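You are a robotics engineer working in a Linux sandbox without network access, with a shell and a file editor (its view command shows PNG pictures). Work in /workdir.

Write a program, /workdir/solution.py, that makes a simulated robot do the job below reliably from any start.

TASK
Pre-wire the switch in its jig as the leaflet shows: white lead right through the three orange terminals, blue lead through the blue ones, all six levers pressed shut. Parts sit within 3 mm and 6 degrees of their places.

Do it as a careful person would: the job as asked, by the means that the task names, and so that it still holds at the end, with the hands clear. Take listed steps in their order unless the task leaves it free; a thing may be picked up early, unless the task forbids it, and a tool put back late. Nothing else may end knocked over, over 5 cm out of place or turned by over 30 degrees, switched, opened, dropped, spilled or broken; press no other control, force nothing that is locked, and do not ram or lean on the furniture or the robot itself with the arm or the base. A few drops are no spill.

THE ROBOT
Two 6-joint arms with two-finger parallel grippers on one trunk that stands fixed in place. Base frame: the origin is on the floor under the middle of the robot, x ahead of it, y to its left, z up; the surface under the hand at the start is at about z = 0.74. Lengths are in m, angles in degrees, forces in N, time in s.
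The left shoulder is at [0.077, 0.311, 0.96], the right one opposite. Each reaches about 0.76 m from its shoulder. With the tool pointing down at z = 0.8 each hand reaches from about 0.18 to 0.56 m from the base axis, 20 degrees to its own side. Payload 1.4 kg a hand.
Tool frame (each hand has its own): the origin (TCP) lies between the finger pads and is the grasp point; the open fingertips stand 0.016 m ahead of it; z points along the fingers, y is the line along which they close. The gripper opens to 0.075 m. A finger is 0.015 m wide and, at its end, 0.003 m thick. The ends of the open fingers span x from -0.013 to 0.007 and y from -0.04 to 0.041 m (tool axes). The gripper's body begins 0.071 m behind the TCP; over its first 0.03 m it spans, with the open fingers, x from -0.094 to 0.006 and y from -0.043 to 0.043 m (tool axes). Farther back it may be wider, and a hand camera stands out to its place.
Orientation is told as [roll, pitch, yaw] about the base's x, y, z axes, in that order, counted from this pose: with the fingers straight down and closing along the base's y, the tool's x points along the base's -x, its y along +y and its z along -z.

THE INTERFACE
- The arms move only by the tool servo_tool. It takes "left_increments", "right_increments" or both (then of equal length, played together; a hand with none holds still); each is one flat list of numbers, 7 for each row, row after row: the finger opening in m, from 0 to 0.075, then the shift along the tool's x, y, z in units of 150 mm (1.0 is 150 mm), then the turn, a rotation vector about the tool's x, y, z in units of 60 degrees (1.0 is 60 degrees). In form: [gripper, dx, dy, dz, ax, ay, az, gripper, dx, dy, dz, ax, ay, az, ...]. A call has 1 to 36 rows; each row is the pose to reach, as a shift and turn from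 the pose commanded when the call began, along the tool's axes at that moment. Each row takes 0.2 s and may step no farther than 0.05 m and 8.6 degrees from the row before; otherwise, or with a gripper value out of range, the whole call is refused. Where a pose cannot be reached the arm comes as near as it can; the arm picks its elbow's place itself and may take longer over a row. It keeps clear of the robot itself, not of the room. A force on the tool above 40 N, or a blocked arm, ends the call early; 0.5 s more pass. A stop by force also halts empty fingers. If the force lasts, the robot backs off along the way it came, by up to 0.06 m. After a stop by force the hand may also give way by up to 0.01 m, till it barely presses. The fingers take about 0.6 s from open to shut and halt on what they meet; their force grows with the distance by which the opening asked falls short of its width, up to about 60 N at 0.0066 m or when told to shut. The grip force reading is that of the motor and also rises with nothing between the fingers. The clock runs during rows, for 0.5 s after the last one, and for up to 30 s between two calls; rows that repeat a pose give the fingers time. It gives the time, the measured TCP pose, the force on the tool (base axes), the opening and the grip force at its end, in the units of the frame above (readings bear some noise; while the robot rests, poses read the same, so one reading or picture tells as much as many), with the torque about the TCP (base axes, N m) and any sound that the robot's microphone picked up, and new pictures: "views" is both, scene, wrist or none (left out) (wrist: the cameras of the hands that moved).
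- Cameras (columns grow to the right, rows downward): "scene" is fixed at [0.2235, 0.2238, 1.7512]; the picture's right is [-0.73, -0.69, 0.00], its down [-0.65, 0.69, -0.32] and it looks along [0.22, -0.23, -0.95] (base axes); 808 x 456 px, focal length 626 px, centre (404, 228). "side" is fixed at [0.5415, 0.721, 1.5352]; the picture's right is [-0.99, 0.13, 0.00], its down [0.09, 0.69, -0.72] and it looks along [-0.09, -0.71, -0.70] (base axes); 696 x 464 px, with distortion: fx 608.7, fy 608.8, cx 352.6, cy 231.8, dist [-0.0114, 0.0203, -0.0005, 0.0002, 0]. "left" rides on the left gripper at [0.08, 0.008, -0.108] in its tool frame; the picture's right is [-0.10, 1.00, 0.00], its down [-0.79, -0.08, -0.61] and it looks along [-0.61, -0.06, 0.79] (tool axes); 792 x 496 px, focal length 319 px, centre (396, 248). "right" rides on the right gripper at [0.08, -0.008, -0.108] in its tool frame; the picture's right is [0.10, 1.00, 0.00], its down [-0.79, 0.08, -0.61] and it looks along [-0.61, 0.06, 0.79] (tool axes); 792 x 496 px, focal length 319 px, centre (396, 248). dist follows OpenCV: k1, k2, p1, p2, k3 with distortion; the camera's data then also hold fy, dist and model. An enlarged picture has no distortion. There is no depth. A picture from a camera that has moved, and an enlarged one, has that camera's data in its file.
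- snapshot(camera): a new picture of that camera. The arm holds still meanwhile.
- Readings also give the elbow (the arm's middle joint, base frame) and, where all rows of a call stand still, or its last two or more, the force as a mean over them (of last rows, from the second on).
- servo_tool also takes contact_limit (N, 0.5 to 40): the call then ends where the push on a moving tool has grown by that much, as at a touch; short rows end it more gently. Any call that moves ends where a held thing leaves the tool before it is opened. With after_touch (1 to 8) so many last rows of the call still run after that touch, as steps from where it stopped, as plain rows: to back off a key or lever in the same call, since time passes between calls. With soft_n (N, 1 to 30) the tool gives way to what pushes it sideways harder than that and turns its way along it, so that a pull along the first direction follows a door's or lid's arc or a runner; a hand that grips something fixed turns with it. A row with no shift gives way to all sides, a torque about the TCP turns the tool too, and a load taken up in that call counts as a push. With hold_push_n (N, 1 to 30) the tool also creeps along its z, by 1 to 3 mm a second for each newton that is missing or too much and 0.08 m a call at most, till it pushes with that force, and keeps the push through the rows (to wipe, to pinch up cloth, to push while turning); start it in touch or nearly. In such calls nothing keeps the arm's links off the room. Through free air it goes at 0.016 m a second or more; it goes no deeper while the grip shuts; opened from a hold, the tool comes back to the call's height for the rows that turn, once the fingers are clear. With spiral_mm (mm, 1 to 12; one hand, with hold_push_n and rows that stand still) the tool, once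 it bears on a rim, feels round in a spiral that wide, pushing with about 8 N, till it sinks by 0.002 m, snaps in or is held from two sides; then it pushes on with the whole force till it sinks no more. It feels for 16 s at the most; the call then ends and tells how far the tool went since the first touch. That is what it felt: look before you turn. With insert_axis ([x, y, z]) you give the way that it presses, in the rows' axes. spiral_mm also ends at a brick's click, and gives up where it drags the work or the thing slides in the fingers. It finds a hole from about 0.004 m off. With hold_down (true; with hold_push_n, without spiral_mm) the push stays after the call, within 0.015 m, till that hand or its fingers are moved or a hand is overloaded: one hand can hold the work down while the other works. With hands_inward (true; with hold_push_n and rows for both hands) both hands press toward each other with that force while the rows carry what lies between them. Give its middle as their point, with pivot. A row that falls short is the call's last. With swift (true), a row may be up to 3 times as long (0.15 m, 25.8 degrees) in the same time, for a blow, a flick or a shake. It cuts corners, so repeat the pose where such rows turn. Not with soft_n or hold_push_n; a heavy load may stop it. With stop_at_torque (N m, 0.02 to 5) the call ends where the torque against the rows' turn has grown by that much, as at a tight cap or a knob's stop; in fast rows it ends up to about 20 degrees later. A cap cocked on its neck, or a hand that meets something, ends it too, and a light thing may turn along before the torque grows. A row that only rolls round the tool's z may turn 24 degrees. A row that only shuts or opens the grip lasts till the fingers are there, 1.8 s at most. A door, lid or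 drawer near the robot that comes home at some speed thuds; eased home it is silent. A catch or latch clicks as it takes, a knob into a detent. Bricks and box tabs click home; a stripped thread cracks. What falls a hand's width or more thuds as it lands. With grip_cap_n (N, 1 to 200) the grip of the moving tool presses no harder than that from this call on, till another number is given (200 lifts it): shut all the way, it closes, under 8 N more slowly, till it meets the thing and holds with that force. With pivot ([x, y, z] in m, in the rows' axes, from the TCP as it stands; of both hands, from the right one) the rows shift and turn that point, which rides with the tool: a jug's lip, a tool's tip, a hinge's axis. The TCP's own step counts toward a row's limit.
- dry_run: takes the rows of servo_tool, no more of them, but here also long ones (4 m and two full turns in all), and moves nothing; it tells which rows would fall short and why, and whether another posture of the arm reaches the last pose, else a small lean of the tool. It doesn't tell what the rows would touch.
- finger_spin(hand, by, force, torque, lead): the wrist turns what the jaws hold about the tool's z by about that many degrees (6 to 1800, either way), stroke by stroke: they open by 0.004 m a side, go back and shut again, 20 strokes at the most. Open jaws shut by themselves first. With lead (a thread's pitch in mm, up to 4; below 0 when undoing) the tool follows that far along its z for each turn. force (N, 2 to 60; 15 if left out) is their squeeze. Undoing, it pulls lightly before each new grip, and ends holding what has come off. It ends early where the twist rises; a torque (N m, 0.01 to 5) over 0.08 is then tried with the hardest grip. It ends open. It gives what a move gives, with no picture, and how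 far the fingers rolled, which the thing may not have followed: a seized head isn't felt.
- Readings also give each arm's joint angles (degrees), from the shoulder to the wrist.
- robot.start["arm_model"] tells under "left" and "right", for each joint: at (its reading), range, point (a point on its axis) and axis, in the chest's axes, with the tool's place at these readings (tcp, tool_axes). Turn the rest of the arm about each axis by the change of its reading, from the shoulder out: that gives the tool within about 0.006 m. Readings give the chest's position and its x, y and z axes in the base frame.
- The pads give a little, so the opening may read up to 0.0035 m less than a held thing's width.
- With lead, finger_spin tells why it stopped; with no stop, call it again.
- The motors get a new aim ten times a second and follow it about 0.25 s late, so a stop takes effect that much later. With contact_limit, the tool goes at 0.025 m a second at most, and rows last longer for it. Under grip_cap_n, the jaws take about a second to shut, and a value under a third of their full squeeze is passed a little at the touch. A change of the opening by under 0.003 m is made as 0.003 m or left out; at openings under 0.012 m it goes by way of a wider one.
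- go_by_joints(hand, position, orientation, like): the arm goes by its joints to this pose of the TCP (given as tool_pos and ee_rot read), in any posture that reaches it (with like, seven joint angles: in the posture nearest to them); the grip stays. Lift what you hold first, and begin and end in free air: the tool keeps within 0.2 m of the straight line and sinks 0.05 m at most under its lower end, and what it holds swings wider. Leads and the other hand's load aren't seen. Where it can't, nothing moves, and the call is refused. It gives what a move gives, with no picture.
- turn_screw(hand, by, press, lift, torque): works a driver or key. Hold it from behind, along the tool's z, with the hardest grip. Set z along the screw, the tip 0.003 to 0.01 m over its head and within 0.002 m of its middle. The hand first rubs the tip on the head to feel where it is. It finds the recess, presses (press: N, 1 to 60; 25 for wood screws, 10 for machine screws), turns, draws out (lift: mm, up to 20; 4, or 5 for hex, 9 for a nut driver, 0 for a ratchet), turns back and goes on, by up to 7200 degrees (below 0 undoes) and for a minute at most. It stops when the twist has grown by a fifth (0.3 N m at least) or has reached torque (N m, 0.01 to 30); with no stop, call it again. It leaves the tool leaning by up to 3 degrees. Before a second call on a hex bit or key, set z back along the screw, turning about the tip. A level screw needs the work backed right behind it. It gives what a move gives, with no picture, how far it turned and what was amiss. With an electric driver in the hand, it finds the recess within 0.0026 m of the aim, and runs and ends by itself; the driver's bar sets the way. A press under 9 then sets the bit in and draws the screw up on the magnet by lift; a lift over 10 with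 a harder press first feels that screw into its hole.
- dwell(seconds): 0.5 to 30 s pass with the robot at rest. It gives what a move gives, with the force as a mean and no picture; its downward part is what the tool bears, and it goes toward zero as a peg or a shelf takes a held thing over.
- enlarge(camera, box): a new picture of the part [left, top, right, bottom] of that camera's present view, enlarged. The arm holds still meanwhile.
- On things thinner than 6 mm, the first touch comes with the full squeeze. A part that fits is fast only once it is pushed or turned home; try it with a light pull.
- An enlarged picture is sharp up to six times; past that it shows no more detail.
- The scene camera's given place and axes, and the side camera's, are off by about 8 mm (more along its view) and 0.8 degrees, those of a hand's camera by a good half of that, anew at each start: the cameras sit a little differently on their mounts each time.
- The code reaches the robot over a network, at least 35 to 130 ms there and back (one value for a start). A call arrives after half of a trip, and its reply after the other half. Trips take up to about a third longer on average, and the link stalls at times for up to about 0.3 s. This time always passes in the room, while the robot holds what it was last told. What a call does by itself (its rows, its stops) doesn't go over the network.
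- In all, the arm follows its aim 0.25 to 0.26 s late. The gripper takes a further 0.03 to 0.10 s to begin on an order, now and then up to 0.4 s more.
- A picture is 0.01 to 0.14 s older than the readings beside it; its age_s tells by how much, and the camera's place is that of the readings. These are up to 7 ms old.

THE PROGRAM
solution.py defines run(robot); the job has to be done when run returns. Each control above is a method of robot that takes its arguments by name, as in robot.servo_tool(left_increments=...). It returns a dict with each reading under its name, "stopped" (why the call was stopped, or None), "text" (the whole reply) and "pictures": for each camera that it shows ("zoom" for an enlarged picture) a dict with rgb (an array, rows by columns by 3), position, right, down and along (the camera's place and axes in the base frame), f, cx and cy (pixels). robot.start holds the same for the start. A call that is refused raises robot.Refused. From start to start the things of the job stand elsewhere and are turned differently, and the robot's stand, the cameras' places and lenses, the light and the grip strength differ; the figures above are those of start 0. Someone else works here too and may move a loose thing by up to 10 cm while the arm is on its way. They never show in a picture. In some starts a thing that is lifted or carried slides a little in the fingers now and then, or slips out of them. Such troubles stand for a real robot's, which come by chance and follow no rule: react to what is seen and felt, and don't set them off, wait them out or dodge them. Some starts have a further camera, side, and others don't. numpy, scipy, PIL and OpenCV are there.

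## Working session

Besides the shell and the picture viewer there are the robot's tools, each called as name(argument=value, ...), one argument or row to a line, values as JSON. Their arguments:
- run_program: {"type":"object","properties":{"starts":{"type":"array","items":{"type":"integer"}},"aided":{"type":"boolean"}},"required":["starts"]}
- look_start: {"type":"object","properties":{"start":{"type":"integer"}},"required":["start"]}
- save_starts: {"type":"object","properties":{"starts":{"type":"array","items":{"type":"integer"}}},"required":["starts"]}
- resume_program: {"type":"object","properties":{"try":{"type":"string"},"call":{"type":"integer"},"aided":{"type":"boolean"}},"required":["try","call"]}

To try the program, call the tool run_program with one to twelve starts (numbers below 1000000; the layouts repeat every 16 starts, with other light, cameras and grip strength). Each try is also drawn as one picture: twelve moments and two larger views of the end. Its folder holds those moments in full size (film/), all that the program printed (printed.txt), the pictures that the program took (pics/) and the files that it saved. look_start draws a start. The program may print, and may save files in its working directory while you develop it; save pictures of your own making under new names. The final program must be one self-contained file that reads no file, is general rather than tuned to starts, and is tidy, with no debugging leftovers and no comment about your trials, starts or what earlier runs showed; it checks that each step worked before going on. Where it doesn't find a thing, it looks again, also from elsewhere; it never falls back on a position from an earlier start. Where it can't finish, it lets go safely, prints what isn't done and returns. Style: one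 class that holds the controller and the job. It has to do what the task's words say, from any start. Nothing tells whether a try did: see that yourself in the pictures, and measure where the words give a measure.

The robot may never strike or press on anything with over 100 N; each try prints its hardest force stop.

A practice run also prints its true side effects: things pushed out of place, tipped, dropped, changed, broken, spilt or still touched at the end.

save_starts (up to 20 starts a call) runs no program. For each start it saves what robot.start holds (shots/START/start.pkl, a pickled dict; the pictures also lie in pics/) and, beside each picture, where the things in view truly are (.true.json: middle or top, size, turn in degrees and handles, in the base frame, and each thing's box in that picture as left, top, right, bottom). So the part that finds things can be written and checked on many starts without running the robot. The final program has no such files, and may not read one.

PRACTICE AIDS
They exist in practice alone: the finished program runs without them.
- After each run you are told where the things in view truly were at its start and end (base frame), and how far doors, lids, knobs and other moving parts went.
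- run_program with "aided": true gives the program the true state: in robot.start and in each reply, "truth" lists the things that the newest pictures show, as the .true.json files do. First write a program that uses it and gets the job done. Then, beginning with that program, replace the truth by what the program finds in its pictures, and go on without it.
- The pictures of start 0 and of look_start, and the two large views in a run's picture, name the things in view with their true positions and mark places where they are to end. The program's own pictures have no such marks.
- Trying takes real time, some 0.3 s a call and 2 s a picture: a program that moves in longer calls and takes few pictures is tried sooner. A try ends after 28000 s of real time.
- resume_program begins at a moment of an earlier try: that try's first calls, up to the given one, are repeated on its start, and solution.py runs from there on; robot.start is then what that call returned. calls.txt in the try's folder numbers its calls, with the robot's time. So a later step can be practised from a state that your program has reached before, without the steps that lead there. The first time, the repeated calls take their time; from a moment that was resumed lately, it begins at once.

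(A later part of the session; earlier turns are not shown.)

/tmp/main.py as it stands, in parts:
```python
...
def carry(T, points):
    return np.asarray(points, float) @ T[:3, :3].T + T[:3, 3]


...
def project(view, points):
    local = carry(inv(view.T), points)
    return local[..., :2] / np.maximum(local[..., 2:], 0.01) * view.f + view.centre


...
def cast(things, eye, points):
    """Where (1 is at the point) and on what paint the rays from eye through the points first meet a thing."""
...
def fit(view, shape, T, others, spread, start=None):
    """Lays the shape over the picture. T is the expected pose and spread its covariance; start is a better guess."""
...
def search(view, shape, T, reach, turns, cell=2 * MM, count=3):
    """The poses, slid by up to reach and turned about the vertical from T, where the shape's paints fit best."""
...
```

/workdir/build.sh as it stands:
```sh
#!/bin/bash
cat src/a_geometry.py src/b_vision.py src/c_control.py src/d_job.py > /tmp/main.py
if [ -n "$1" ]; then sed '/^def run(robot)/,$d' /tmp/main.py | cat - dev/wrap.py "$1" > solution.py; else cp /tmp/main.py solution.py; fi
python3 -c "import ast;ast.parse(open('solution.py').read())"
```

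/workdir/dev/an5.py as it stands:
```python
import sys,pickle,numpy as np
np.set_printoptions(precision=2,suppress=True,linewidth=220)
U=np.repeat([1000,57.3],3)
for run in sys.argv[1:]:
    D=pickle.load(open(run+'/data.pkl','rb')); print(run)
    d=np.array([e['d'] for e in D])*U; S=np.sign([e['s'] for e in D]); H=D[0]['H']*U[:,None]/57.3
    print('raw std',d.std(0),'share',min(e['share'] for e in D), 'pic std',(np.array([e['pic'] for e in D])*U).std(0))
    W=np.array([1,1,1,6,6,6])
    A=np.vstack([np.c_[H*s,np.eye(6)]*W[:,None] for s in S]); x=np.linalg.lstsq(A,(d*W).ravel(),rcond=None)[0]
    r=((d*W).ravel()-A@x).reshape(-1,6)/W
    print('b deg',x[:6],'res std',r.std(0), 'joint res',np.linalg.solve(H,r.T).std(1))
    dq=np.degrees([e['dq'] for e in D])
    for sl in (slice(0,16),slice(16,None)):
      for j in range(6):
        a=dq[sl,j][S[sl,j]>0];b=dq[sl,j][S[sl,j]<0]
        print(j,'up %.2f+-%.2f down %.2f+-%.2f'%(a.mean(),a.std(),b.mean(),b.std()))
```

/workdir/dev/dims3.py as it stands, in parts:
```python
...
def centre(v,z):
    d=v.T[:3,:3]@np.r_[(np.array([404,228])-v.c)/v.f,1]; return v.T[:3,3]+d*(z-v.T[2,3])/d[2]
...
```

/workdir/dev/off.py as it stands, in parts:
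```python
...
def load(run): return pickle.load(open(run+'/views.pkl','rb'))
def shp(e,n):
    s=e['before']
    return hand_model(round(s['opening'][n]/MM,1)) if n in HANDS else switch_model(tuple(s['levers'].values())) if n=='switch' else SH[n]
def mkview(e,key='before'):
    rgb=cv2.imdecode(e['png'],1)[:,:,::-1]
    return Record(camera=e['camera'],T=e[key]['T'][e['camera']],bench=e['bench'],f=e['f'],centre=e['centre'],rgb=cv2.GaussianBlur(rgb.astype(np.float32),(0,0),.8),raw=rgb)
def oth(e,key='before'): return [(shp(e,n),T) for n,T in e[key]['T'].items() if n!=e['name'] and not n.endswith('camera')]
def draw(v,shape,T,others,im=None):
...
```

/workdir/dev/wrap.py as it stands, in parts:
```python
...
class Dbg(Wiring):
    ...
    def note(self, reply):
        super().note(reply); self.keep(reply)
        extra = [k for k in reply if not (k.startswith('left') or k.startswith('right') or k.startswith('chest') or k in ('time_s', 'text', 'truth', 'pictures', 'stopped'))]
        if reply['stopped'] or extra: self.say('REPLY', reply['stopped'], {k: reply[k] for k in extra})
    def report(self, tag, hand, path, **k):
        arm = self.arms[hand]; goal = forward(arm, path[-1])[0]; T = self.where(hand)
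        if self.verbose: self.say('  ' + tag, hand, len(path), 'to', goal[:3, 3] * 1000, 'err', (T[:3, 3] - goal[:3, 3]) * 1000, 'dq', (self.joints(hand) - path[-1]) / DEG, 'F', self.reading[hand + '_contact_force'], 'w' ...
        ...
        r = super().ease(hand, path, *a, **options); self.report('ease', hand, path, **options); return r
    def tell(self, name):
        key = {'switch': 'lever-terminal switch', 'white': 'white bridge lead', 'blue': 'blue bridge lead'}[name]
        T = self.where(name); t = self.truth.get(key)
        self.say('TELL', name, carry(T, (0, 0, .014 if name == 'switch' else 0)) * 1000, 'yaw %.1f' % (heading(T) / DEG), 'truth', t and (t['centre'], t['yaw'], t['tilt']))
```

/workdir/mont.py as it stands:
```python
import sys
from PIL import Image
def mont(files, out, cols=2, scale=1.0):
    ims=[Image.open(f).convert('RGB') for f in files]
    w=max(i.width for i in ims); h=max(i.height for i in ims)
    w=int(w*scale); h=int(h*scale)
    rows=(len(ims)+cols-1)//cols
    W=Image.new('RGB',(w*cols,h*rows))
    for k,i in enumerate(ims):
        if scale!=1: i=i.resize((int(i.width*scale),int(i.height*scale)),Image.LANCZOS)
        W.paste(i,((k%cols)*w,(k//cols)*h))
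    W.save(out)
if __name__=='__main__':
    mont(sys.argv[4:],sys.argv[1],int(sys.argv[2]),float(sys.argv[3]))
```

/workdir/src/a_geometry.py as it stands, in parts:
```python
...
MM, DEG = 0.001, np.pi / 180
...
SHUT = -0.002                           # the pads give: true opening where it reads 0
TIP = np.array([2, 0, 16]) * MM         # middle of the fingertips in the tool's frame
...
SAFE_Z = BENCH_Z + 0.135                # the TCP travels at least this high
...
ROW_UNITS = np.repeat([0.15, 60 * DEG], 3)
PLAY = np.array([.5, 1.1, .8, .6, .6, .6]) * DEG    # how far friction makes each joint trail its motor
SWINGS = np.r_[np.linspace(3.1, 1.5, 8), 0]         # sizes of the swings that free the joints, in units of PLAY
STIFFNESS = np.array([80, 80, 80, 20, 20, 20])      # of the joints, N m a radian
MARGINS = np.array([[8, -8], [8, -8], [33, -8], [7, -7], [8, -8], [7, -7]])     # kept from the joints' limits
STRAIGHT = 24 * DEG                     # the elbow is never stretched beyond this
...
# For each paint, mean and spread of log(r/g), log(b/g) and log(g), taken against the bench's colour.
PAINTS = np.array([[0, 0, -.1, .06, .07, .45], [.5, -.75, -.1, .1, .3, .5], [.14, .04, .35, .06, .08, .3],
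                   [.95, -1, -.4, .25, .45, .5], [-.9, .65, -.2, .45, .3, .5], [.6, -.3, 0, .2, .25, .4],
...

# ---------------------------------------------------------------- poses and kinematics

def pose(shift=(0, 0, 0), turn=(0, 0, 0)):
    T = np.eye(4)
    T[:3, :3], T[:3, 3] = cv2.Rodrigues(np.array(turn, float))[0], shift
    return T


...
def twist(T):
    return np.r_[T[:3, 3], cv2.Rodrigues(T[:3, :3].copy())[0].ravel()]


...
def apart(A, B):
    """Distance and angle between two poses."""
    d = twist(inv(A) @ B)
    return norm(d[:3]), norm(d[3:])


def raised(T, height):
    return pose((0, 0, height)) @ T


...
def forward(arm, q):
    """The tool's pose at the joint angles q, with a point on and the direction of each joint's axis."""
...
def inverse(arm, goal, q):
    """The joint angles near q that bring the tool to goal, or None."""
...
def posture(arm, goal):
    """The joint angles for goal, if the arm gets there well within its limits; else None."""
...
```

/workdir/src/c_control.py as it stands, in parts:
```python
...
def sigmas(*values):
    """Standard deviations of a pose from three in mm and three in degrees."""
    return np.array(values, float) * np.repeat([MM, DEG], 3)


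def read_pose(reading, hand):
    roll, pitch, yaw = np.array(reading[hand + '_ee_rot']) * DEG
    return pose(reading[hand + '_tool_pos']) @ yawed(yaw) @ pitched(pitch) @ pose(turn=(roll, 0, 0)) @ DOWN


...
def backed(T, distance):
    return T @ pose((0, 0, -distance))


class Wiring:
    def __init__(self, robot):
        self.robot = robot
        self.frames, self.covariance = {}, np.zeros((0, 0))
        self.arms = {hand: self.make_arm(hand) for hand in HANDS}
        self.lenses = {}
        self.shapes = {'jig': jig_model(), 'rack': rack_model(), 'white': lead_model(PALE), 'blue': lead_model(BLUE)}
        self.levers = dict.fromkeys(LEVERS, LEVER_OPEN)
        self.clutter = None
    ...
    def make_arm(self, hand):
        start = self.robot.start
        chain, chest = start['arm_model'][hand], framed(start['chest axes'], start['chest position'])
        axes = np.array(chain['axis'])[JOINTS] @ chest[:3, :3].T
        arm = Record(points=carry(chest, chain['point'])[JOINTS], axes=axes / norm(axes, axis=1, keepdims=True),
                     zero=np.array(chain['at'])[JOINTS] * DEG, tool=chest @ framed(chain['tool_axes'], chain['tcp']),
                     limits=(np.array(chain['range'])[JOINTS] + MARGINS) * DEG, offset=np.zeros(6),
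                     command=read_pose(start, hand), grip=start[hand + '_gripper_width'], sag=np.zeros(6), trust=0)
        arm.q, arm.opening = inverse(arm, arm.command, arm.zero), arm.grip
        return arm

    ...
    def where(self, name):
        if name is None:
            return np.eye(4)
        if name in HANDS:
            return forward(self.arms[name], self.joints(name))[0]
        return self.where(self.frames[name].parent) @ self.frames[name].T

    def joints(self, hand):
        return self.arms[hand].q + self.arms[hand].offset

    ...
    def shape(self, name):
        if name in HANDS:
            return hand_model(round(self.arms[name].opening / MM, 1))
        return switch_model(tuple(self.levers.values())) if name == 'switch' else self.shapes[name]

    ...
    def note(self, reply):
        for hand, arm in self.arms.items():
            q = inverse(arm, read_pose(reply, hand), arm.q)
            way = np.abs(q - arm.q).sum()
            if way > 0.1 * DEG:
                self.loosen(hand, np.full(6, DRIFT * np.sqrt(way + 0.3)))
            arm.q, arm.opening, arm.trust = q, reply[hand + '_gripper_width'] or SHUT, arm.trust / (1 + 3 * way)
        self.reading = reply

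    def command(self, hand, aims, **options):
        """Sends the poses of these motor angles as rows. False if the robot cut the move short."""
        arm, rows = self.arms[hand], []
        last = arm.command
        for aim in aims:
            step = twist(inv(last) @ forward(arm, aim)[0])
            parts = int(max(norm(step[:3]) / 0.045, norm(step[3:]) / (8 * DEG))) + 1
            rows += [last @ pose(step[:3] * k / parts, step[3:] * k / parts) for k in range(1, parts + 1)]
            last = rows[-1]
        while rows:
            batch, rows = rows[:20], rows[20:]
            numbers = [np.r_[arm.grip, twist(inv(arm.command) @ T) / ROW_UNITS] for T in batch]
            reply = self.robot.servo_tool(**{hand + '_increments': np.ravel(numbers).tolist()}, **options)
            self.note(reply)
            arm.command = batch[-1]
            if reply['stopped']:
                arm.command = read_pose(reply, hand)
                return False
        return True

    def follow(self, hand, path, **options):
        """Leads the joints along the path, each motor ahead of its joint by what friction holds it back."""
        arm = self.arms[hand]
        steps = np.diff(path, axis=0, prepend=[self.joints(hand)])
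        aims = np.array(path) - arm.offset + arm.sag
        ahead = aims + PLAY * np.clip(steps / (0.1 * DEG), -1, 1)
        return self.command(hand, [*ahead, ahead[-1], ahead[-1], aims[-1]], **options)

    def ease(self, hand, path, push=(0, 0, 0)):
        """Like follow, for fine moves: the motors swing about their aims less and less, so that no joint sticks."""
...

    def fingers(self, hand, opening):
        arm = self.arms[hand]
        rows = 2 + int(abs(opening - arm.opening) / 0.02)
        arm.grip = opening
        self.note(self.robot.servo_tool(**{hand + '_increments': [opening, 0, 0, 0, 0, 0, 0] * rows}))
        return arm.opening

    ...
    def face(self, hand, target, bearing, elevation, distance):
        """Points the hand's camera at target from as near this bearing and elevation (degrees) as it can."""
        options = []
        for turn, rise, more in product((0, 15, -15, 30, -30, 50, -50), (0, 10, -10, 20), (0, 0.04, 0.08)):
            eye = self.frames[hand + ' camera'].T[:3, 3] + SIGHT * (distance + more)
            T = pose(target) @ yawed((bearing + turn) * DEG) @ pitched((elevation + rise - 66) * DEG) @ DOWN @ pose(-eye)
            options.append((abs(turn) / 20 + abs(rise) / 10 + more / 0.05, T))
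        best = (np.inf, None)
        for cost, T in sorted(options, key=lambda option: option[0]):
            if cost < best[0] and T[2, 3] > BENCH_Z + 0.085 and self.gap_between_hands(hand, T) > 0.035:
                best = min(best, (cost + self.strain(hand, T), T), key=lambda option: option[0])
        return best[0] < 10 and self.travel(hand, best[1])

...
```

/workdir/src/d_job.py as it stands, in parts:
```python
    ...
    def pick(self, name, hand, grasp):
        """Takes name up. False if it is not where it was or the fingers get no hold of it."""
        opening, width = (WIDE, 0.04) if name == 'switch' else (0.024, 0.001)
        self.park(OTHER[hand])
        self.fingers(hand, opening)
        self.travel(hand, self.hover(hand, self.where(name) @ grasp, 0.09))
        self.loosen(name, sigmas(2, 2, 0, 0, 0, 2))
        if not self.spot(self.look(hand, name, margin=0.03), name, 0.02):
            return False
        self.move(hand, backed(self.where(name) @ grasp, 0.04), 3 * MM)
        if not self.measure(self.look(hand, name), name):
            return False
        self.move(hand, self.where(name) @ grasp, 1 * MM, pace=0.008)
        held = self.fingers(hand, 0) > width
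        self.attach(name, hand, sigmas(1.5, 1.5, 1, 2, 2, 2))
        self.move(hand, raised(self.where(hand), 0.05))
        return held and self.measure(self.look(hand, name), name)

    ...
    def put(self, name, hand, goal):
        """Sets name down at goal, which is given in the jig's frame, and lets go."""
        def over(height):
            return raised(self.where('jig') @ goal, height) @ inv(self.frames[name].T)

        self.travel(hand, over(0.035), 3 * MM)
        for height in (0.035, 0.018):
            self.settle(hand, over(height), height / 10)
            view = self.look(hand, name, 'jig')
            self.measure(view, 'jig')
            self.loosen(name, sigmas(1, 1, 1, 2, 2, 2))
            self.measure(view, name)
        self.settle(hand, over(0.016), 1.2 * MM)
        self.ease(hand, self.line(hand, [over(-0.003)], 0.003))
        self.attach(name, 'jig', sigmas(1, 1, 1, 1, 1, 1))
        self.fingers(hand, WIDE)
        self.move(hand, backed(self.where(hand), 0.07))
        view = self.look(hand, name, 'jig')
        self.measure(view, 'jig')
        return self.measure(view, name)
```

run_program(
  starts=[0,12],
  aided=true,
)

```text
start 0: the program ran to its end; ended at 124 s after 87 calls; force stops 0; side effects: none; picture: runs/014_start0/film.png
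truly, at the start (base frame, m): lever-terminal switch middle [0.519, 0.211, 0.754], turned 152.0 degrees; white bridge lead middle [0.452, -0.14, 0.765], turned -90.0 degrees; blue bridge lead middle [0.408, -0.14, 0.765], turned -90.0 degrees; grey bell push module middle [0.42, 0.44, 0.757], turned -90.0 degrees; white socket module middle [0.42, 0.385, 0.757], turned -90.0 degrees; cream switch module middle [0.42, 0.33, 0.757], turned -90.0 degrees; red pigtail middle [0.511, 0.434, 0.788], turned -90.0 degrees; brown pigtail middle [0.511, 0.402, 0.788], turned -90.0 degrees; white pigtail middle [0.512, 0.368, 0.788], turned -90.0 degrees; blue pigtail middle [0.547, 0.434, 0.788], turned -90.0 degrees; green pigtail middle [0.547, 0.4, 0.788], turned -90.0 degrees; black pigtail middle [0.548, 0.368, 0.788], turned -90.0 degrees; yellow pigtail middle [0.548, 0.336, 0.788], turned -90.0 degrees; first blue terminal lever middle [0.506, 0.229, 0.776], turned to 60.0 degrees (shut 0.0, open 60.0); first orange terminal lever middle [0.498, 0.212, 0.776], turned to 60.0 degrees (shut 0.0, open 60.0); white face plate middle [0.44, 0.755, 0.757], turned -90.0 degrees
truly, at the end (base frame, m): lever-terminal switch middle [0.519, 0.211, 0.754], turned 152.0 degrees; white bridge lead middle [0.452, -0.14, 0.765], turned -90.0 degrees; blue bridge lead middle [0.408, -0.14, 0.765], turned -90.0 degrees; third orange terminal lever middle [0.532, 0.194, 0.776], turned to 60.0 degrees (shut 0.0, open 60.0); second orange terminal lever middle [0.515, 0.203, 0.776], turned to 60.0 degrees (shut 0.0, open 60.0); first orange terminal lever middle [0.498, 0.212, 0.776], turned to 60.0 degrees (shut 0.0, open 60.0); third blue terminal lever middle [0.541, 0.211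, 0.776], turned to 60.0 degrees (shut 0.0, open 60.0); second blue terminal lever middle [0.524, 0.22, 0.776], turned to 60.0 degrees (shut 0.0, open 60.0); first blue terminal lever middle [0.506, 0.229, 0.776], turned to 60.0 degrees (shut 0.0, open 60.0); grey bell push module middle [0.42, 0.44, 0.757], turned -90.0 degrees; white socket module middle [0.42, 0.385, 0.757], turned -90.0 degrees; cream switch module middle [0.42, 0.33, 0.757], turned -90.0 degrees; yellow pigtail middle [0.548, 0.336, 0.788], turned -90.0 degrees; triple switch leaflet middle [0.769, 0.116, 0.873], turned -85.0 degrees; red pigtail middle [0.511, 0.434, 0.788], turned -90.0 degrees; brown pigtail middle [0.511, 0.402, 0.788], turned -90.0 degrees
truly, parts that move: first blue terminal lever turns from 0 (shut) to 60 (open) degrees: 60 at the start, 60 to 60 on the way, 60 at the end; first orange terminal lever turns from 0 (shut) to 60 (open) degrees: 60 at the start, 60 to 60 on the way, 60 at the end; second orange terminal lever turns from 0 (shut) to 60 (open) degrees: 60 at the start, 60 to 60 on the way, 60 at the end; third orange terminal lever turns from 0 (shut) to 60 (open) degrees: 60 at the start, 60 to 60 on the way, 60 at the end; second blue terminal lever turns from 0 (shut) to 60 (open) degrees: 60 at the start, 60 to 60 on the way, 60 at the end; third blue terminal lever turns from 0 (shut) to 60 (open) degrees: 60 at the start, 60 to 60 on the way, 60 at the end

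start 12: the program ran to its end; ended at 114 s after 86 calls; force stops 0; side effects: none; picture: runs/014_start12/film.png
truly, at the start (base frame, m): lever-terminal switch middle [0.46, 0.137, 0.754], turned 90.0 degrees; white bridge lead middle [0.452, -0.24, 0.765], turned -90.0 degrees; blue bridge lead middle [0.408, -0.24, 0.765], turned -90.0 degrees; grey bell push module middle [0.42, 0.34, 0.757], turned -90.0 degrees; white socket module middle [0.42, 0.285, 0.757], turned -90.0 degrees; red pigtail middle [0.511, 0.334, 0.788], turned -90.0 degrees; brown pigtail middle [0.512, 0.302, 0.788], turned -90.0 degrees; cream switch module middle [0.42, 0.23, 0.757], turned -90.0 degrees; white pigtail middle [0.512, 0.268, 0.788], turned -90.0 degrees; blue pigtail middle [0.547, 0.333, 0.788], turned -90.0 degrees; green pigtail middle [0.547, 0.3, 0.788], turned -90.0 degrees; black pigtail middle [0.548, 0.268, 0.788], turned -90.0 degrees; first orange terminal lever middle [0.45, 0.156, 0.776], turned to 60.0 degrees (shut 0.0, open 60.0); yellow pigtail middle [0.548, 0.236, 0.788], turned -90.0 degrees; white face plate middle [0.44, 0.655, 0.757], turned -90.0 degrees; first blue terminal lever middle [0.469, 0.156, 0.776], turned to 60.0 degrees (shut 0.0, open 60.0)
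truly, at the end (base frame, m): lever-terminal switch middle [0.46, 0.137, 0.754], turned 90.0 degrees; white bridge lead middle [0.452, -0.24, 0.765], turned -90.0 degrees; blue bridge lead middle [0.408, -0.24, 0.765], turned -90.0 degrees; third orange terminal lever middle [0.45, 0.117, 0.776], turned to 60.0 degrees (shut 0.0, open 60.0); third blue terminal lever middle [0.469, 0.117, 0.776], turned to 60.0 degrees (shut 0.0, open 60.0); second orange terminal lever middle [0.45, 0.137, 0.776], turned to 60.0 degrees (shut 0.0, open 60.0); second blue terminal lever middle [0.469, 0.137, 0.776], turned to 60.0 degrees (shut 0.0, open 60.0); first orange terminal lever middle [0.45, 0.156, 0.776], turned to 60.0 degrees (shut 0.0, open 60.0); first blue terminal lever middle [0.469, 0.156, 0.776], turned to 60.0 degrees (shut 0.0, open 60.0); grey bell push module middle [0.42, 0.34, 0.757], turned -90.0 degrees; triple switch leaflet middle [0.727, -0.166, 0.873], turned -110.0 degrees; cream switch module middle [0.42, 0.23, 0.757], turned -90.0 degrees; white socket module middle [0.42, 0.285, 0.757], turned -90.0 degrees; yellow pigtail middle [0.548, 0.236, 0.788], turned -90.0 degrees; red pigtail middle [0.511, 0.334, 0.788], turned -90.0 degrees; white pigtail middle [0.512, 0.268, 0.788], turned -90.0 degrees
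truly, parts that move: first orange terminal lever turns from 0 (shut) to 60 (open) degrees: 60 at the start, 60 to 60 on the way, 60 at the end; first blue terminal lever turns from 0 (shut) to 60 (open) degrees: 60 at the start, 60 to 60 on the way, 60 at the end; third orange terminal lever turns from 0 (shut) to 60 (open) degrees: 60 at the start, 60 to 60 on the way, 60 at the end; third blue terminal lever turns from 0 (shut) to 60 (open) degrees: 60 at the start, 60 to 60 on the way, 60 at the end; second orange terminal lever turns from 0 (shut) to 60 (open) degrees: 60 at the start, 60 to 60 on the way, 60 at the end; second blue terminal lever turns from 0 (shut) to 60 (open) degrees: 60 at the start, 60 to 60 on the way, 60 at the end
```

```bash
cd /workdir; python3 dev/an5.py runs/014_start0 runs/014_start12; cat runs/014_start0/dbg.txt | cut -c1-200
```

```text
runs/014_start0
raw std [0.76 1.24 1.28 0.97 0.11 0.13] share 0.522 pic std [0.19 0.18 0.11 0.05 0.03 0.03]
b deg [-0.07 -0.05 -0.08 -0.09 -0.01 -0.03] res std [0.69 1.6  1.07 0.93 0.14 0.08] joint res [0.43 1.76 3.26 2.15 0.79 0.29]
0 up -0.06+-0.06 down 0.01+-0.07
1 up -0.34+-0.26 down 0.82+-0.33
2 up 0.32+-0.53 down -0.15+-0.52
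3 up -0.15+-0.41 down 0.16+-0.29
4 up -0.01+-0.10 down 0.05+-0.11
5 up -0.08+-0.06 down 0.13+-0.08
0 up -0.09+-0.03 down 0.03+-0.04
1 up -0.10+-0.23 down 0.56+-0.00
2 up -0.09+-0.23 down -0.15+-0.52
3 up 0.07+-0.29 down 0.15+-0.19
4 up -0.01+-0.11 down nan+-nan
5 up 0.06+-0.08 down -0.01+-0.02
runs/014_start12
raw std [0.63 0.35 0.2  0.04 0.05 0.1 ] share 0.9716024340770791 pic std [0.13 0.18 0.2  0.02 0.03 0.03]
b deg [-0.07 -0.02 -0.    0.   -0.04 -0.03] res std [0.33 0.17 0.15 0.03 0.04 0.06] joint res [0.04 0.08 0.15 0.09 0.03 0.04]
0 up -0.11+-0.06 down -0.01+-0.07
1 up -0.38+-0.24 down 0.62+-0.17
2 up 0.20+-0.34 down 0.48+-0.30
3 up -0.06+-0.20 down 0.03+-0.15
4 up -0.17+-0.10 down 0.09+-0.06
5 up -0.10+-0.09 down 0.08+-0.10
0 up -0.17+-0.07 down -0.00+-0.05
1 up -0.12+-0.22 down 0.37+-0.00
2 up 0.21+-0.36 down 0.13+-0.10
3 up 0.04+-0.16 down 0.20+-0.16
4 up -0.19+-0.10 down nan+-nan
5 up -0.17+-0.04 down 0.06+-0.03
   3.3 v1 left camera left OK share 1.00 n 212 inn [-2.65 -1.81  7.11 -0.16  0.21 -0.04] sig [4.06 4.09 4.03 0.37 0.37 0.37] chi 2.1
   7.7 v2 right camera right OK share 1.00 n 211 inn [ 4.46 -3.06 -4.88  0.08 -0.    0.06] sig [4.06 4.09 4.03 0.37 0.37 0.37] chi 1.8
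   7.7 v4 scene camera jig OK share 0.95 n 499 inn [  5.36   4.92 -19.98  -0.02   0.12   0.82] sig [34.37 34.25 12.47  0.83  0.83 10.03] chi 1.7
   7.7 v5 scene camera rack OK share 0.89 n 359 inn [-15.32 -22.78  -1.01  -0.2    0.13   0.62] sig [31.97 32.41  1.8   0.52  0.48 10.03] chi 1.1
   7.7 v6 scene camera switch OK share 0.77 n 353 inn [-8.93 -2.95  1.11 -0.07  0.48  3.04] sig [31.52 31.35  1.64  0.36  0.4  10.03] chi 1.7
  15.6 v7 left camera jig OK share 0.99 n 510 inn [-19.74 -18.87  -6.83  -4.36   0.77   0.5 ] sig [22.58 22.55 20.12  3.12  2.56  2.96] chi 2.2
  26.6 v8 right camera jig OK share 0.54 n 272 inn [-29.66  -1.49   6.17   0.87   2.37  -2.01] sig [22.77 21.87 21.98  3.02  2.69  2.95] chi 2.4
  37.1 v9 right camera jig FAIL share 0.49 n 247 inn [ 1.03  0.08  2.26  0.52  0.62 -0.24] sig [2.24 2.21 2.43 0.75 0.5  0.38] chi 2.4/workdir/dev/an5.py:16: RuntimeWarning: Mean of empty slice.
  print(j,'up %.2f+-%.2f down %.2f+-%.2f'%(a.mean(),a.std(),b.mean(),b.std()))
numpy/_core/_methods.py:144: RuntimeWarning: invalid value encountered in scalar divide
  ret = ret.dtype.type(ret / rcount)
numpy/_core/_methods.py:222: RuntimeWarning: Degrees of freedom <= 0 for slice
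  ret = _var(a, axis=axis, dtype=dtype, out=out, ddof=ddof,
numpy/_core/_methods.py:180: RuntimeWarning: invalid value encountered in divide
  arrmean = um.true_divide(arrmean, div, out=arrmean,
numpy/_core/_methods.py:214: RuntimeWarning: invalid value encountered in scalar divide
  ret = ret.dtype.type(ret / rcount)
```

```bash
cd /workdir && python3 mont.py /tmp/m.png 2 0.8 runs/014_start0/v007.jpg runs/014_start0/v008.jpg runs/014_start0/v009.jpg runs/014_start12/v009.jpg; python3 - <<'EOF'
exec(open('/workdir/dev/off.py').read())
for e in load('runs/014_start0'): print(e['n'],e['camera'],e['bench'])
EOF
```

```text
1 left camera [138. 164. 165.]
2 right camera [133. 158. 158.]
4 scene camera [146. 170. 169.]
5 scene camera [140. 164. 162.]
6 scene camera [146. 169. 167.]
7 left camera [112. 136. 138.]
8 right camera [139. 164. 163.]
9 right camera [133. 158. 157.]
```

View /tmp/m.png

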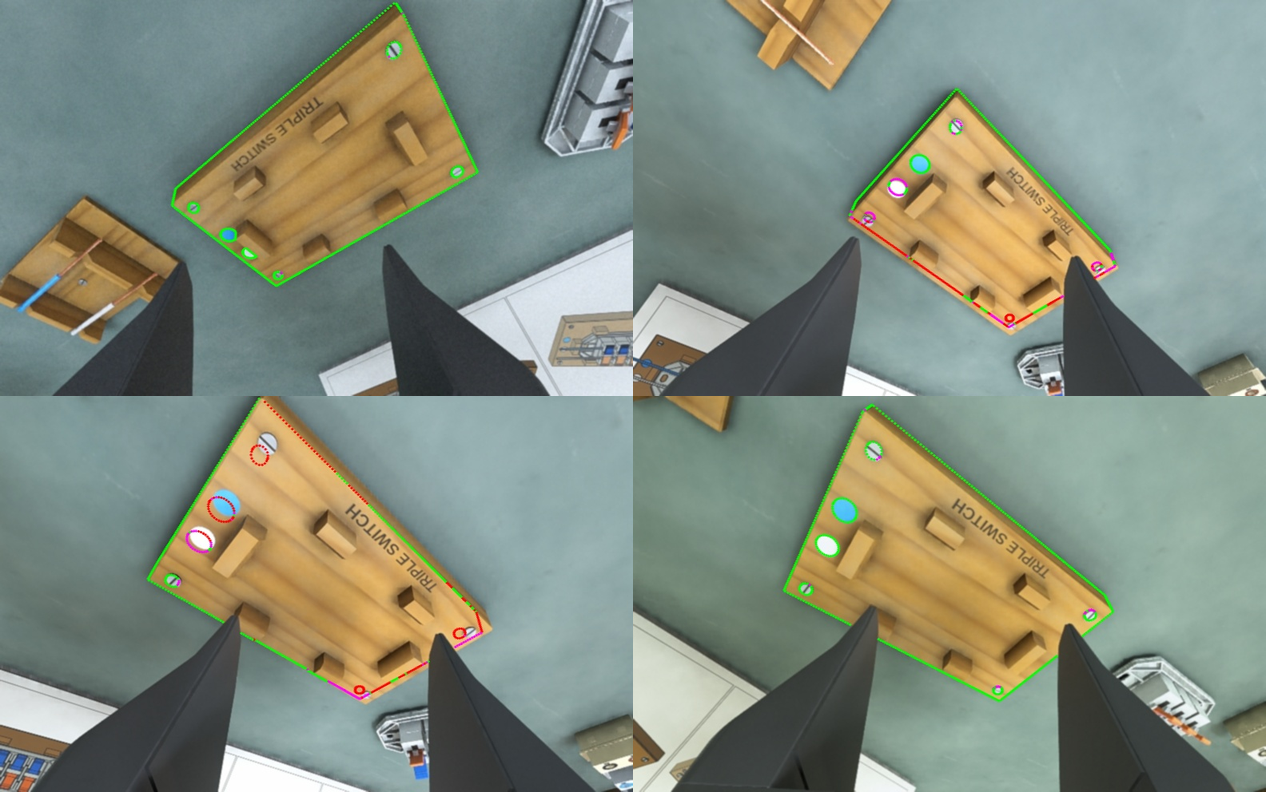

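```bash
cd /workdir && cat > dev/paints.py <<'EOF'
exec(open('/workdir/dev/off.py').read())
import glob
from scipy.ndimage import minimum_filter, maximum_filter
def gather(run):
    out=[]; done=set()
    for e in load(run):
        if not e['ok'] or e['share']<.65: continue
        v=mkview(e); sh=shp(e,e['name']); T=e['fit']
        px=project(v,carry(T,np.vstack(sh.corners))); h,w=v.rgb.shape[:2]
        lo=np.clip(px.min(0)-14,0,[w-1,h-1]).astype(int); hi=np.clip(px.max(0)+14,0,[w-1,h-1]).astype(int)
        st=1 if (hi-lo).prod()<40000 else 2
        X,Y=np.meshgrid(np.arange(lo[0],hi[0],st),np.arange(lo[1],hi[1],st))
        pts=carry(v.T,np.c_[(X.ravel()-v.centre[0])/v.f,(Y.ravel()-v.centre[1])/v.f,np.ones(X.size)])
        d,p=cast([(sh,T)],v.T[:3,3],pts); d2,p2=cast(oth(e),v.T[:3,3],pts)
        lab=np.where(d2<d,-1,p).reshape(X.shape); n=5 if st==1 else 3
        if e['name'] in ('white','blue'): n=3
        pure=(minimum_filter(lab,n)==maximum_filter(lab,n))&(lab>=0)
        near=(maximum_filter(lab,21//st)!=minimum_filter(lab,21//st))
        rgb=v.rgb[Y,X]
        for k in range(7):
            m=pure&near&(lab==k); idx=np.flatnonzero(m)
            if len(idx)<10: continue
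            idx=np.random.default_rng(0).choice(idx,min(len(idx),150),replace=False)
            L=np.log((rgb.reshape(-1,3)[idx]+4)/v.bench)
            out.append((k,e['name'],e['camera'],run,np.c_[L[:,0]-L[:,1],L[:,2]-L[:,1],L[:,1]],rgb.reshape(-1,3)[idx]))
    return out
if __name__=='__main__':
    D=[]
    for run in sys.argv[1:]: D+=gather(run)
    pickle.dump(D,open('/tmp/paints.pkl','wb'))
    im=np.full((800,1600,3),255,np.uint8)
    cols=[(0,140,0),(0,100,160),(150,150,150),(0,0,255),(255,0,0),(255,0,255),(0,0,0)]
    for k,name,cam,run,t,rgb in D:
        for a in t[:40]:
            cv2.circle(im,(int(400+a[0]*220),int(330-a[1]*220)),1,cols[k],-1)
            cv2.circle(im,(int(1200+(a[0]-a[1])*120),int(250-a[2]*220)),1,cols[k],-1)
    cv2.imwrite('/tmp/m.png',im)
    for k in range(7):
        t=[d[4] for d in D if d[0]==k]
        if t: t=np.vstack(t); print(k,len(t),np.percentile(t,[5,50,95],axis=0).T.round(2).tolist())
EOF
python3 dev/paints.py runs/013_start0 runs/013_start12 runs/014_start0 runs/014_start12
```

```text
0 6000 [[-0.03, 0.0, 0.19], [-0.15, -0.01, 0.03], [-0.63, -0.16, 0.1]]
1 3000 [[0.32, 0.39, 0.44], [-0.61, -0.49, -0.33], [-0.82, -0.02, 0.13]]
2 3179 [[0.07, 0.11, 0.16], [0.0, 0.05, 0.09], [-0.45, 0.22, 0.46]]
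3 1800 [[0.52, 0.72, 0.81], [-0.8, -0.51, -0.28], [-0.81, -0.42, 0.0]]
4 2590 [[-0.81, -0.57, -0.28], [0.18, 0.57, 0.68], [-0.61, -0.19, 0.25]]
6 1200 [[0.07, 0.12, 0.18], [-0.05, 0.04, 0.1], [-1.0, -0.76, -0.57]]
```

View /tmp/m.png

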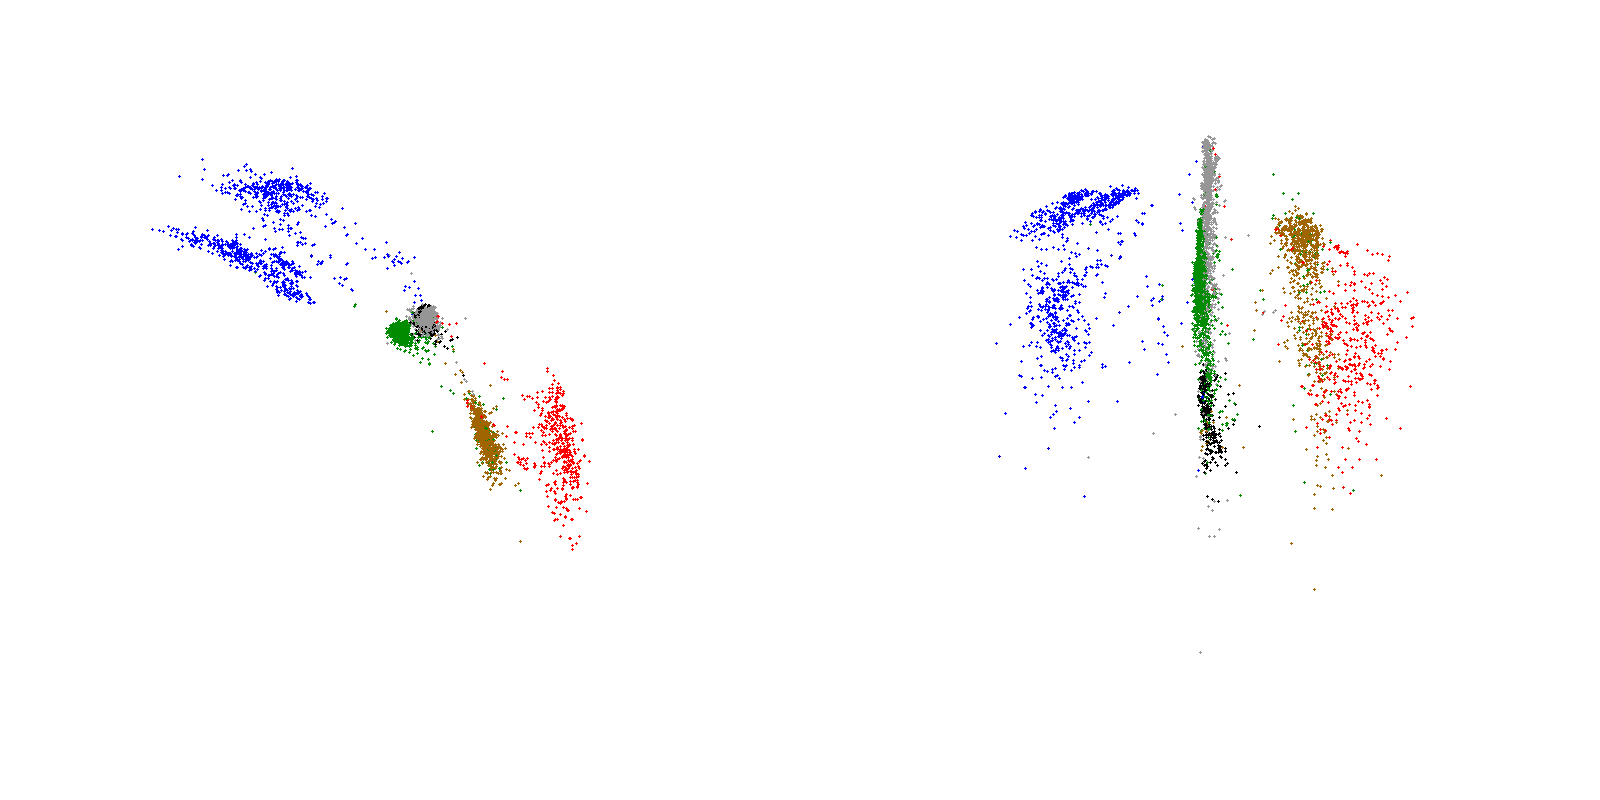

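```bash
cd /workdir && python3 - <<'EOF'
import re
p='src/a_geometry.py'; s=open(p).read()
a=s.index("PAINTS = np.array("); b=s.index("# ---------------------------------------------------------------- poses")
s=s[:a]+'''PAINTS = np.array([[.01, -.01, -.15, .04, .055, .35], [.39, -.5, -.15, .07, .15, .4], [.11, .05, .2, .04, .05, .3],
                   [.72, -.55, -.4, .13, .22, .35], [-.57, .48, -.15, .22, .2, .35], [.42, -.15, 0, .14, .13, .35],
                   [.12, .04, -.8, .055, .07, .25]])


'''+s[b:]
s=s.replace("""PLAY = np.array([.5, 1.1, .8, .6, .6, .6]) * DEG    # how far friction makes each joint trail its motor
SWINGS = np.r_[np.linspace(3.1, 1.5, 8), 0]         # sizes of the swings that free the joints, in units of PLAY
""","""PLAY = np.array([.53, 1.3, .8, .65, .67, .68]) * DEG    # first guess of how far friction holds each joint back
RUN_UP = 1.2 * DEG                      # a joint that has slid this far stops where it is told to
""")
open(p,'w').write(s)

p='src/c_control.py'; s=open(p).read()
s=s.replace("""grip=start[hand + '_gripper_width'], sag=np.zeros(6), trust=0)""","""grip=start[hand + '_gripper_width'],
                     lag=np.c_[np.zeros(6), PLAY], lag_doubt=np.tile(np.eye(2) * (0.3 * DEG) ** 2, (6, 1, 1)))""")
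s=s.replace("arm.q, arm.opening, arm.trust = q, reply[hand + '_gripper_width'] or SHUT, arm.trust / (1 + 3 * way)","arm.q, arm.opening = q, reply[hand + '_gripper_width'] or SHUT")
s=s.replace("class Wiring:","class Mishap(Exception):\n    \"\"\"A step did not go as it should.\"\"\"\n\n\nclass Wiring:")
a=s.index("    def command("); b=s.index("    def fingers(")
s=s[:a]+'''    def command(self, hand, aims):
        """Sends the poses of these motor angles as rows."""
        arm, rows = self.arms[hand], []
        last = arm.command
        for aim in aims:
            step = twist(inv(last) @ forward(arm, aim)[0])
            parts = int(max(norm(step[:3]) / 0.045, norm(step[3:]) / (8 * DEG))) + 1
            rows += [last @ pose(step[:3] * k / parts, step[3:] * k / parts) for k in range(1, parts + 1)]
            last = rows[-1]
        while rows:
            turns = [apart(arm.command, T)[1] for T in rows[:36]]
            count = next((k for k, turn in enumerate(turns) if turn > 150 * DEG), len(turns))
            batch, rows = rows[:count], rows[count:]
            numbers = [np.r_[arm.grip, twist(inv(arm.command) @ T) / ROW_UNITS] for T in batch]
            reply = self.robot.servo_tool(**{hand + '_increments': np.ravel(numbers).tolist()})
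            self.note(reply)
            arm.command = read_pose(reply, hand) if reply['stopped'] else batch[-1]
            if reply['stopped']:
                raise Mishap(reply['stopped'])

    def follow(self, hand, path, free=True):
        """Leads the joints along the path, each motor ahead of its joint by what friction holds it back."""
        arm = self.arms[hand]
        began, path = self.joints(hand), np.array(path)
        ways = np.clip(np.diff(path, axis=0, prepend=[began]) / (0.05 * DEG), -1, 1)
        aims = path - arm.offset + arm.lag[:, 0]
        ahead = aims + ways * arm.lag[:, 1]
        self.command(hand, [*ahead, ahead[-1], ahead[-1], aims[-1]])
        slid = (np.vstack([began, path])[-8:] - path[-1]) * -ways[-1]
        for k in np.nonzero(free & (slid.max(0) > 0.7 * RUN_UP))[0]:
            H, doubt = np.array([1, ways[-1, k]]), arm.lag_doubt[k] + np.eye(2) * (0.1 * DEG) ** 2
            gain = doubt @ H / (H @ doubt @ H + (0.12 * DEG) ** 2)
            arm.lag[k] = np.clip(arm.lag[k] + gain * (path[-1, k] - self.joints(hand)[k]), (-2 * DEG, 0), 2.5 * DEG)
            arm.lag_doubt[k] = doubt - np.outer(gain, H @ doubt)

    def line(self, hand, goals, pace=0.012, q=None):
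        """Joint angles along straight lines from q (or from here) through the goals, pace apart."""
        arm, q, path = self.arms[hand], self.joints(hand) if q is None else q, []
        T = forward(arm, q)[0]
        for goal in goals:
            step = twist(inv(T) @ goal)
            parts = int(max(norm(step[:3]), norm(step[3:]) * 0.2) / pace) + 1
            for k in range(1, parts + 1):
                nearer = inverse(arm, T @ pose(step[:3] * k / parts, step[3:] * k / parts), q)
                q = q if nearer is None or nearer[2] < STRAIGHT else nearer
                path.append(q)
            T = goal
        return path

    def move(self, hand, goal, pace=0.012, free=True):
        self.follow(hand, self.line(hand, [goal], pace), free)

    def stroke(self, hand, start, goal, free=True):
        """Goes to start and runs from there to goal. Joints with little to do get a run-up of their own."""
        back = self.line(hand, [start])
        forth = self.line(hand, [goal], 0.005, back[-1])
        way = forth[-1] - back[-1]
        extra = np.sign(way) * np.minimum(np.abs(way) - RUN_UP, 0)
        fading = np.clip(np.linspace(1, -0.6, len(forth) + 1)[1:], 0, 1)
        self.follow(hand, back + np.outer(np.linspace(0, 1, len(back) + 1)[1:], extra), False)
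        self.follow(hand, forth + np.outer(fading, extra), free)

    def settle(self, hand, start, goal, within=1.2 * MM, point=TIP):
        """Repeats a stroke through free air until this point of the hand's frame ends that near its goal."""
        for _ in range(5):
            if norm(carry(self.where(hand), point) - carry(goal, point)) < within:
                return
            self.stroke(hand, start, goal)

    def travel(self, hand, goal):
        """Goes to goal by way of a height that clears everything on the bench."""
        arm, here = self.arms[hand], self.where(hand)
        path = self.line(hand, [raised(here, SAFE_Z - here[2, 3])], 0.02) if here[2, 3] < SAFE_Z else [self.joints(hand)]
        end = posture(arm, goal)
        if end is None:
            raise Mishap(f'the {hand} hand cannot reach where it has to go')
        above = posture(arm, raised(goal, SAFE_Z - goal[2, 3])) if goal[2, 3] < SAFE_Z else None
        for q in (end,) if above is None else (above, end):
            distance, angle = apart(forward(arm, path[-1])[0], forward(arm, q)[0])
            path += list(np.linspace(path[-1], q, int(max(distance / 0.025, angle / (6 * DEG))) + 2)[1:])
        self.follow(hand, path, False)

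'''+s[b:]
s=s.replace("        return best[0] < 10 and self.travel(hand, best[1])","        if best[0] < 10:\n            self.travel(hand, best[1])\n        return best[0] < 10")
open(p,'w').write(s)

p='src/d_job.py'; s=open(p).read()
s=s.replace("self.move(hand, backed(self.where(name) @ grasp, 0.04), 3 * MM)","self.move(hand, backed(self.where(name) @ grasp, 0.04))")
s=s.replace("self.move(hand, self.where(name) @ grasp, 1 * MM, pace=0.008)","self.move(hand, self.where(name) @ grasp, pace=0.008)")
s=s.replace("self.travel(hand, over(0.035), 3 * MM)","self.travel(hand, over(0.045))")
s=s.replace("""        for height in (0.035, 0.018):
            self.settle(hand, over(height), height / 10)
""","""        for height in (0.045, 0.018):
            self.move(hand, over(height), 0.005)
""")
s=s.replace("self.settle(hand, over(0.016), 1.2 * MM)","self.settle(hand, over(0.04), over(0.016), 1.5 * MM)")
s=s.replace("self.ease(hand, self.line(hand, [over(-0.003)], 0.003))","self.move(hand, over(-0.003), 0.005, False)")
open(p,'w').write(s)
p='dev/wrap.py'; s=open(p).read()
a=s.index("    def follow("); b=s.index("    def tell(")
s=s[:a]+'''    def follow(self, hand, path, *a, **options):
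        r = super().follow(hand, path, *a, **options); self.report('follow', hand, path, **options); return r
'''+s[b:]
s=s.replace("not (k.startswith('left')","not (k.startswith('stop') or k.startswith('left')")
open(p,'w').write(s)
EOF
python3 - <<'EOF'
exec(open('/workdir/dev/off.py').read())
for run in ('runs/014_start0','runs/013_start0'):
  for e in load(run):
    v=mkview(e); T=e['before']['T'][e['name']]
    st=[None] if e['starts'][0] is None else search(v,shp(e,e['name']),T,.05,np.arange(-12,13,4)*DEG,count=2)
    f=max((fit(v,shp(e,e['name']),T,oth(e),e['S'],s) for s in st),key=lambda f:f.share)
    print(e['n'],e['name'],round(e['share'],2),round(f.share,2),twist(inv(e['fit'])@f.T)*U)
s=pickle.load(open('shots/0/start.pkl','rb')); print(s['arm_model']['right']['range'])
EOF
```

```text
1 left 1.0 1.0 [-0.  0. -0. -0. -0.  0.]
2 right 1.0 1.0 [ 0.  0. -0.  0. -0.  0.]
4 jig 0.95 0.98 [-0.11 -0.06  0.22 -0.06 -0.03 -0.01]
5 rack 0.89 0.93 [-0.32 -0.19  0.62  0.08 -0.12 -0.04]
6 switch 0.77 0.85 [ 0.05 -0.   -0.07  0.   -0.05  0.  ]
7 jig 0.99 0.98 [ 0.02  0.07 -0.11  0.04 -0.04 -0.01]
8 jig 0.54 0.91 [ 0.81 -1.47  7.29  2.38  1.01  0.03]
9 jig 0.49 0.41 [-0.   -3.77 -3.19 -0.4  -0.94  0.01]
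1 left 1.0 1.0 [-0.  0. -0.  0. -0.  0.]
2 right 0.66 0.66 [-0.02  0.01  0.04 -0.01 -0.01  0.01]
4 jig 0.95 0.98 [-0.09 -0.05  0.18 -0.06 -0.01 -0.  ]
5 rack 0.12 0.3 [-2.37  1.14 -0.17  0.    0.04  6.85]
6 switch 0.77 0.9 [ 0.02 -0.   -0.   -0.   -0.02 -0.  ]
7 jig 0.99 0.99 [ 0.01  0.02 -0.06  0.05 -0.01  0.01]
8 jig 0.46 0.89 [ 1.37 -2.63 10.99  2.82  1.21 -0.27]
9 switch 0.76 0.8 [-0.   -0.03  0.05 -0.02  0.   -0.  ]
10 switch 0.26 0.22 [-0.15 -1.37 -0.61  0.14  0.01  0.06]
[[-148.0, 173.0], [-88.0, 118.0], [0.0, 0.0], [2.0, 175.0], [-88.0, 88.0], [2.0, 178.0], [-118.0, 118.0]]
```

```bash
cd /workdir && python3 - <<'EOF'
exec(open('/workdir/dev/off.py').read())
ims=[]
for e in load('runs/013_start0'):
  if e['n'] in (9,10):
    v=mkview(e); T=e['before']['T'][e['name']]
    f=fit(v,shp(e,e['name']),T,oth(e),np.diag(sigmas(5,5,5,3,3,3)**2))
    ims.append(draw(v,shp(e,'switch'),f.T,oth(e))); print(carry(inv(f.T),v.T[:3,3]))
cv2.imwrite('/tmp/m.png',np.hstack(ims)[:,:,::-1])
EOF
```

```text
[-0.   -0.14  0.2 ]
[-0.01 -0.12  0.16]
```

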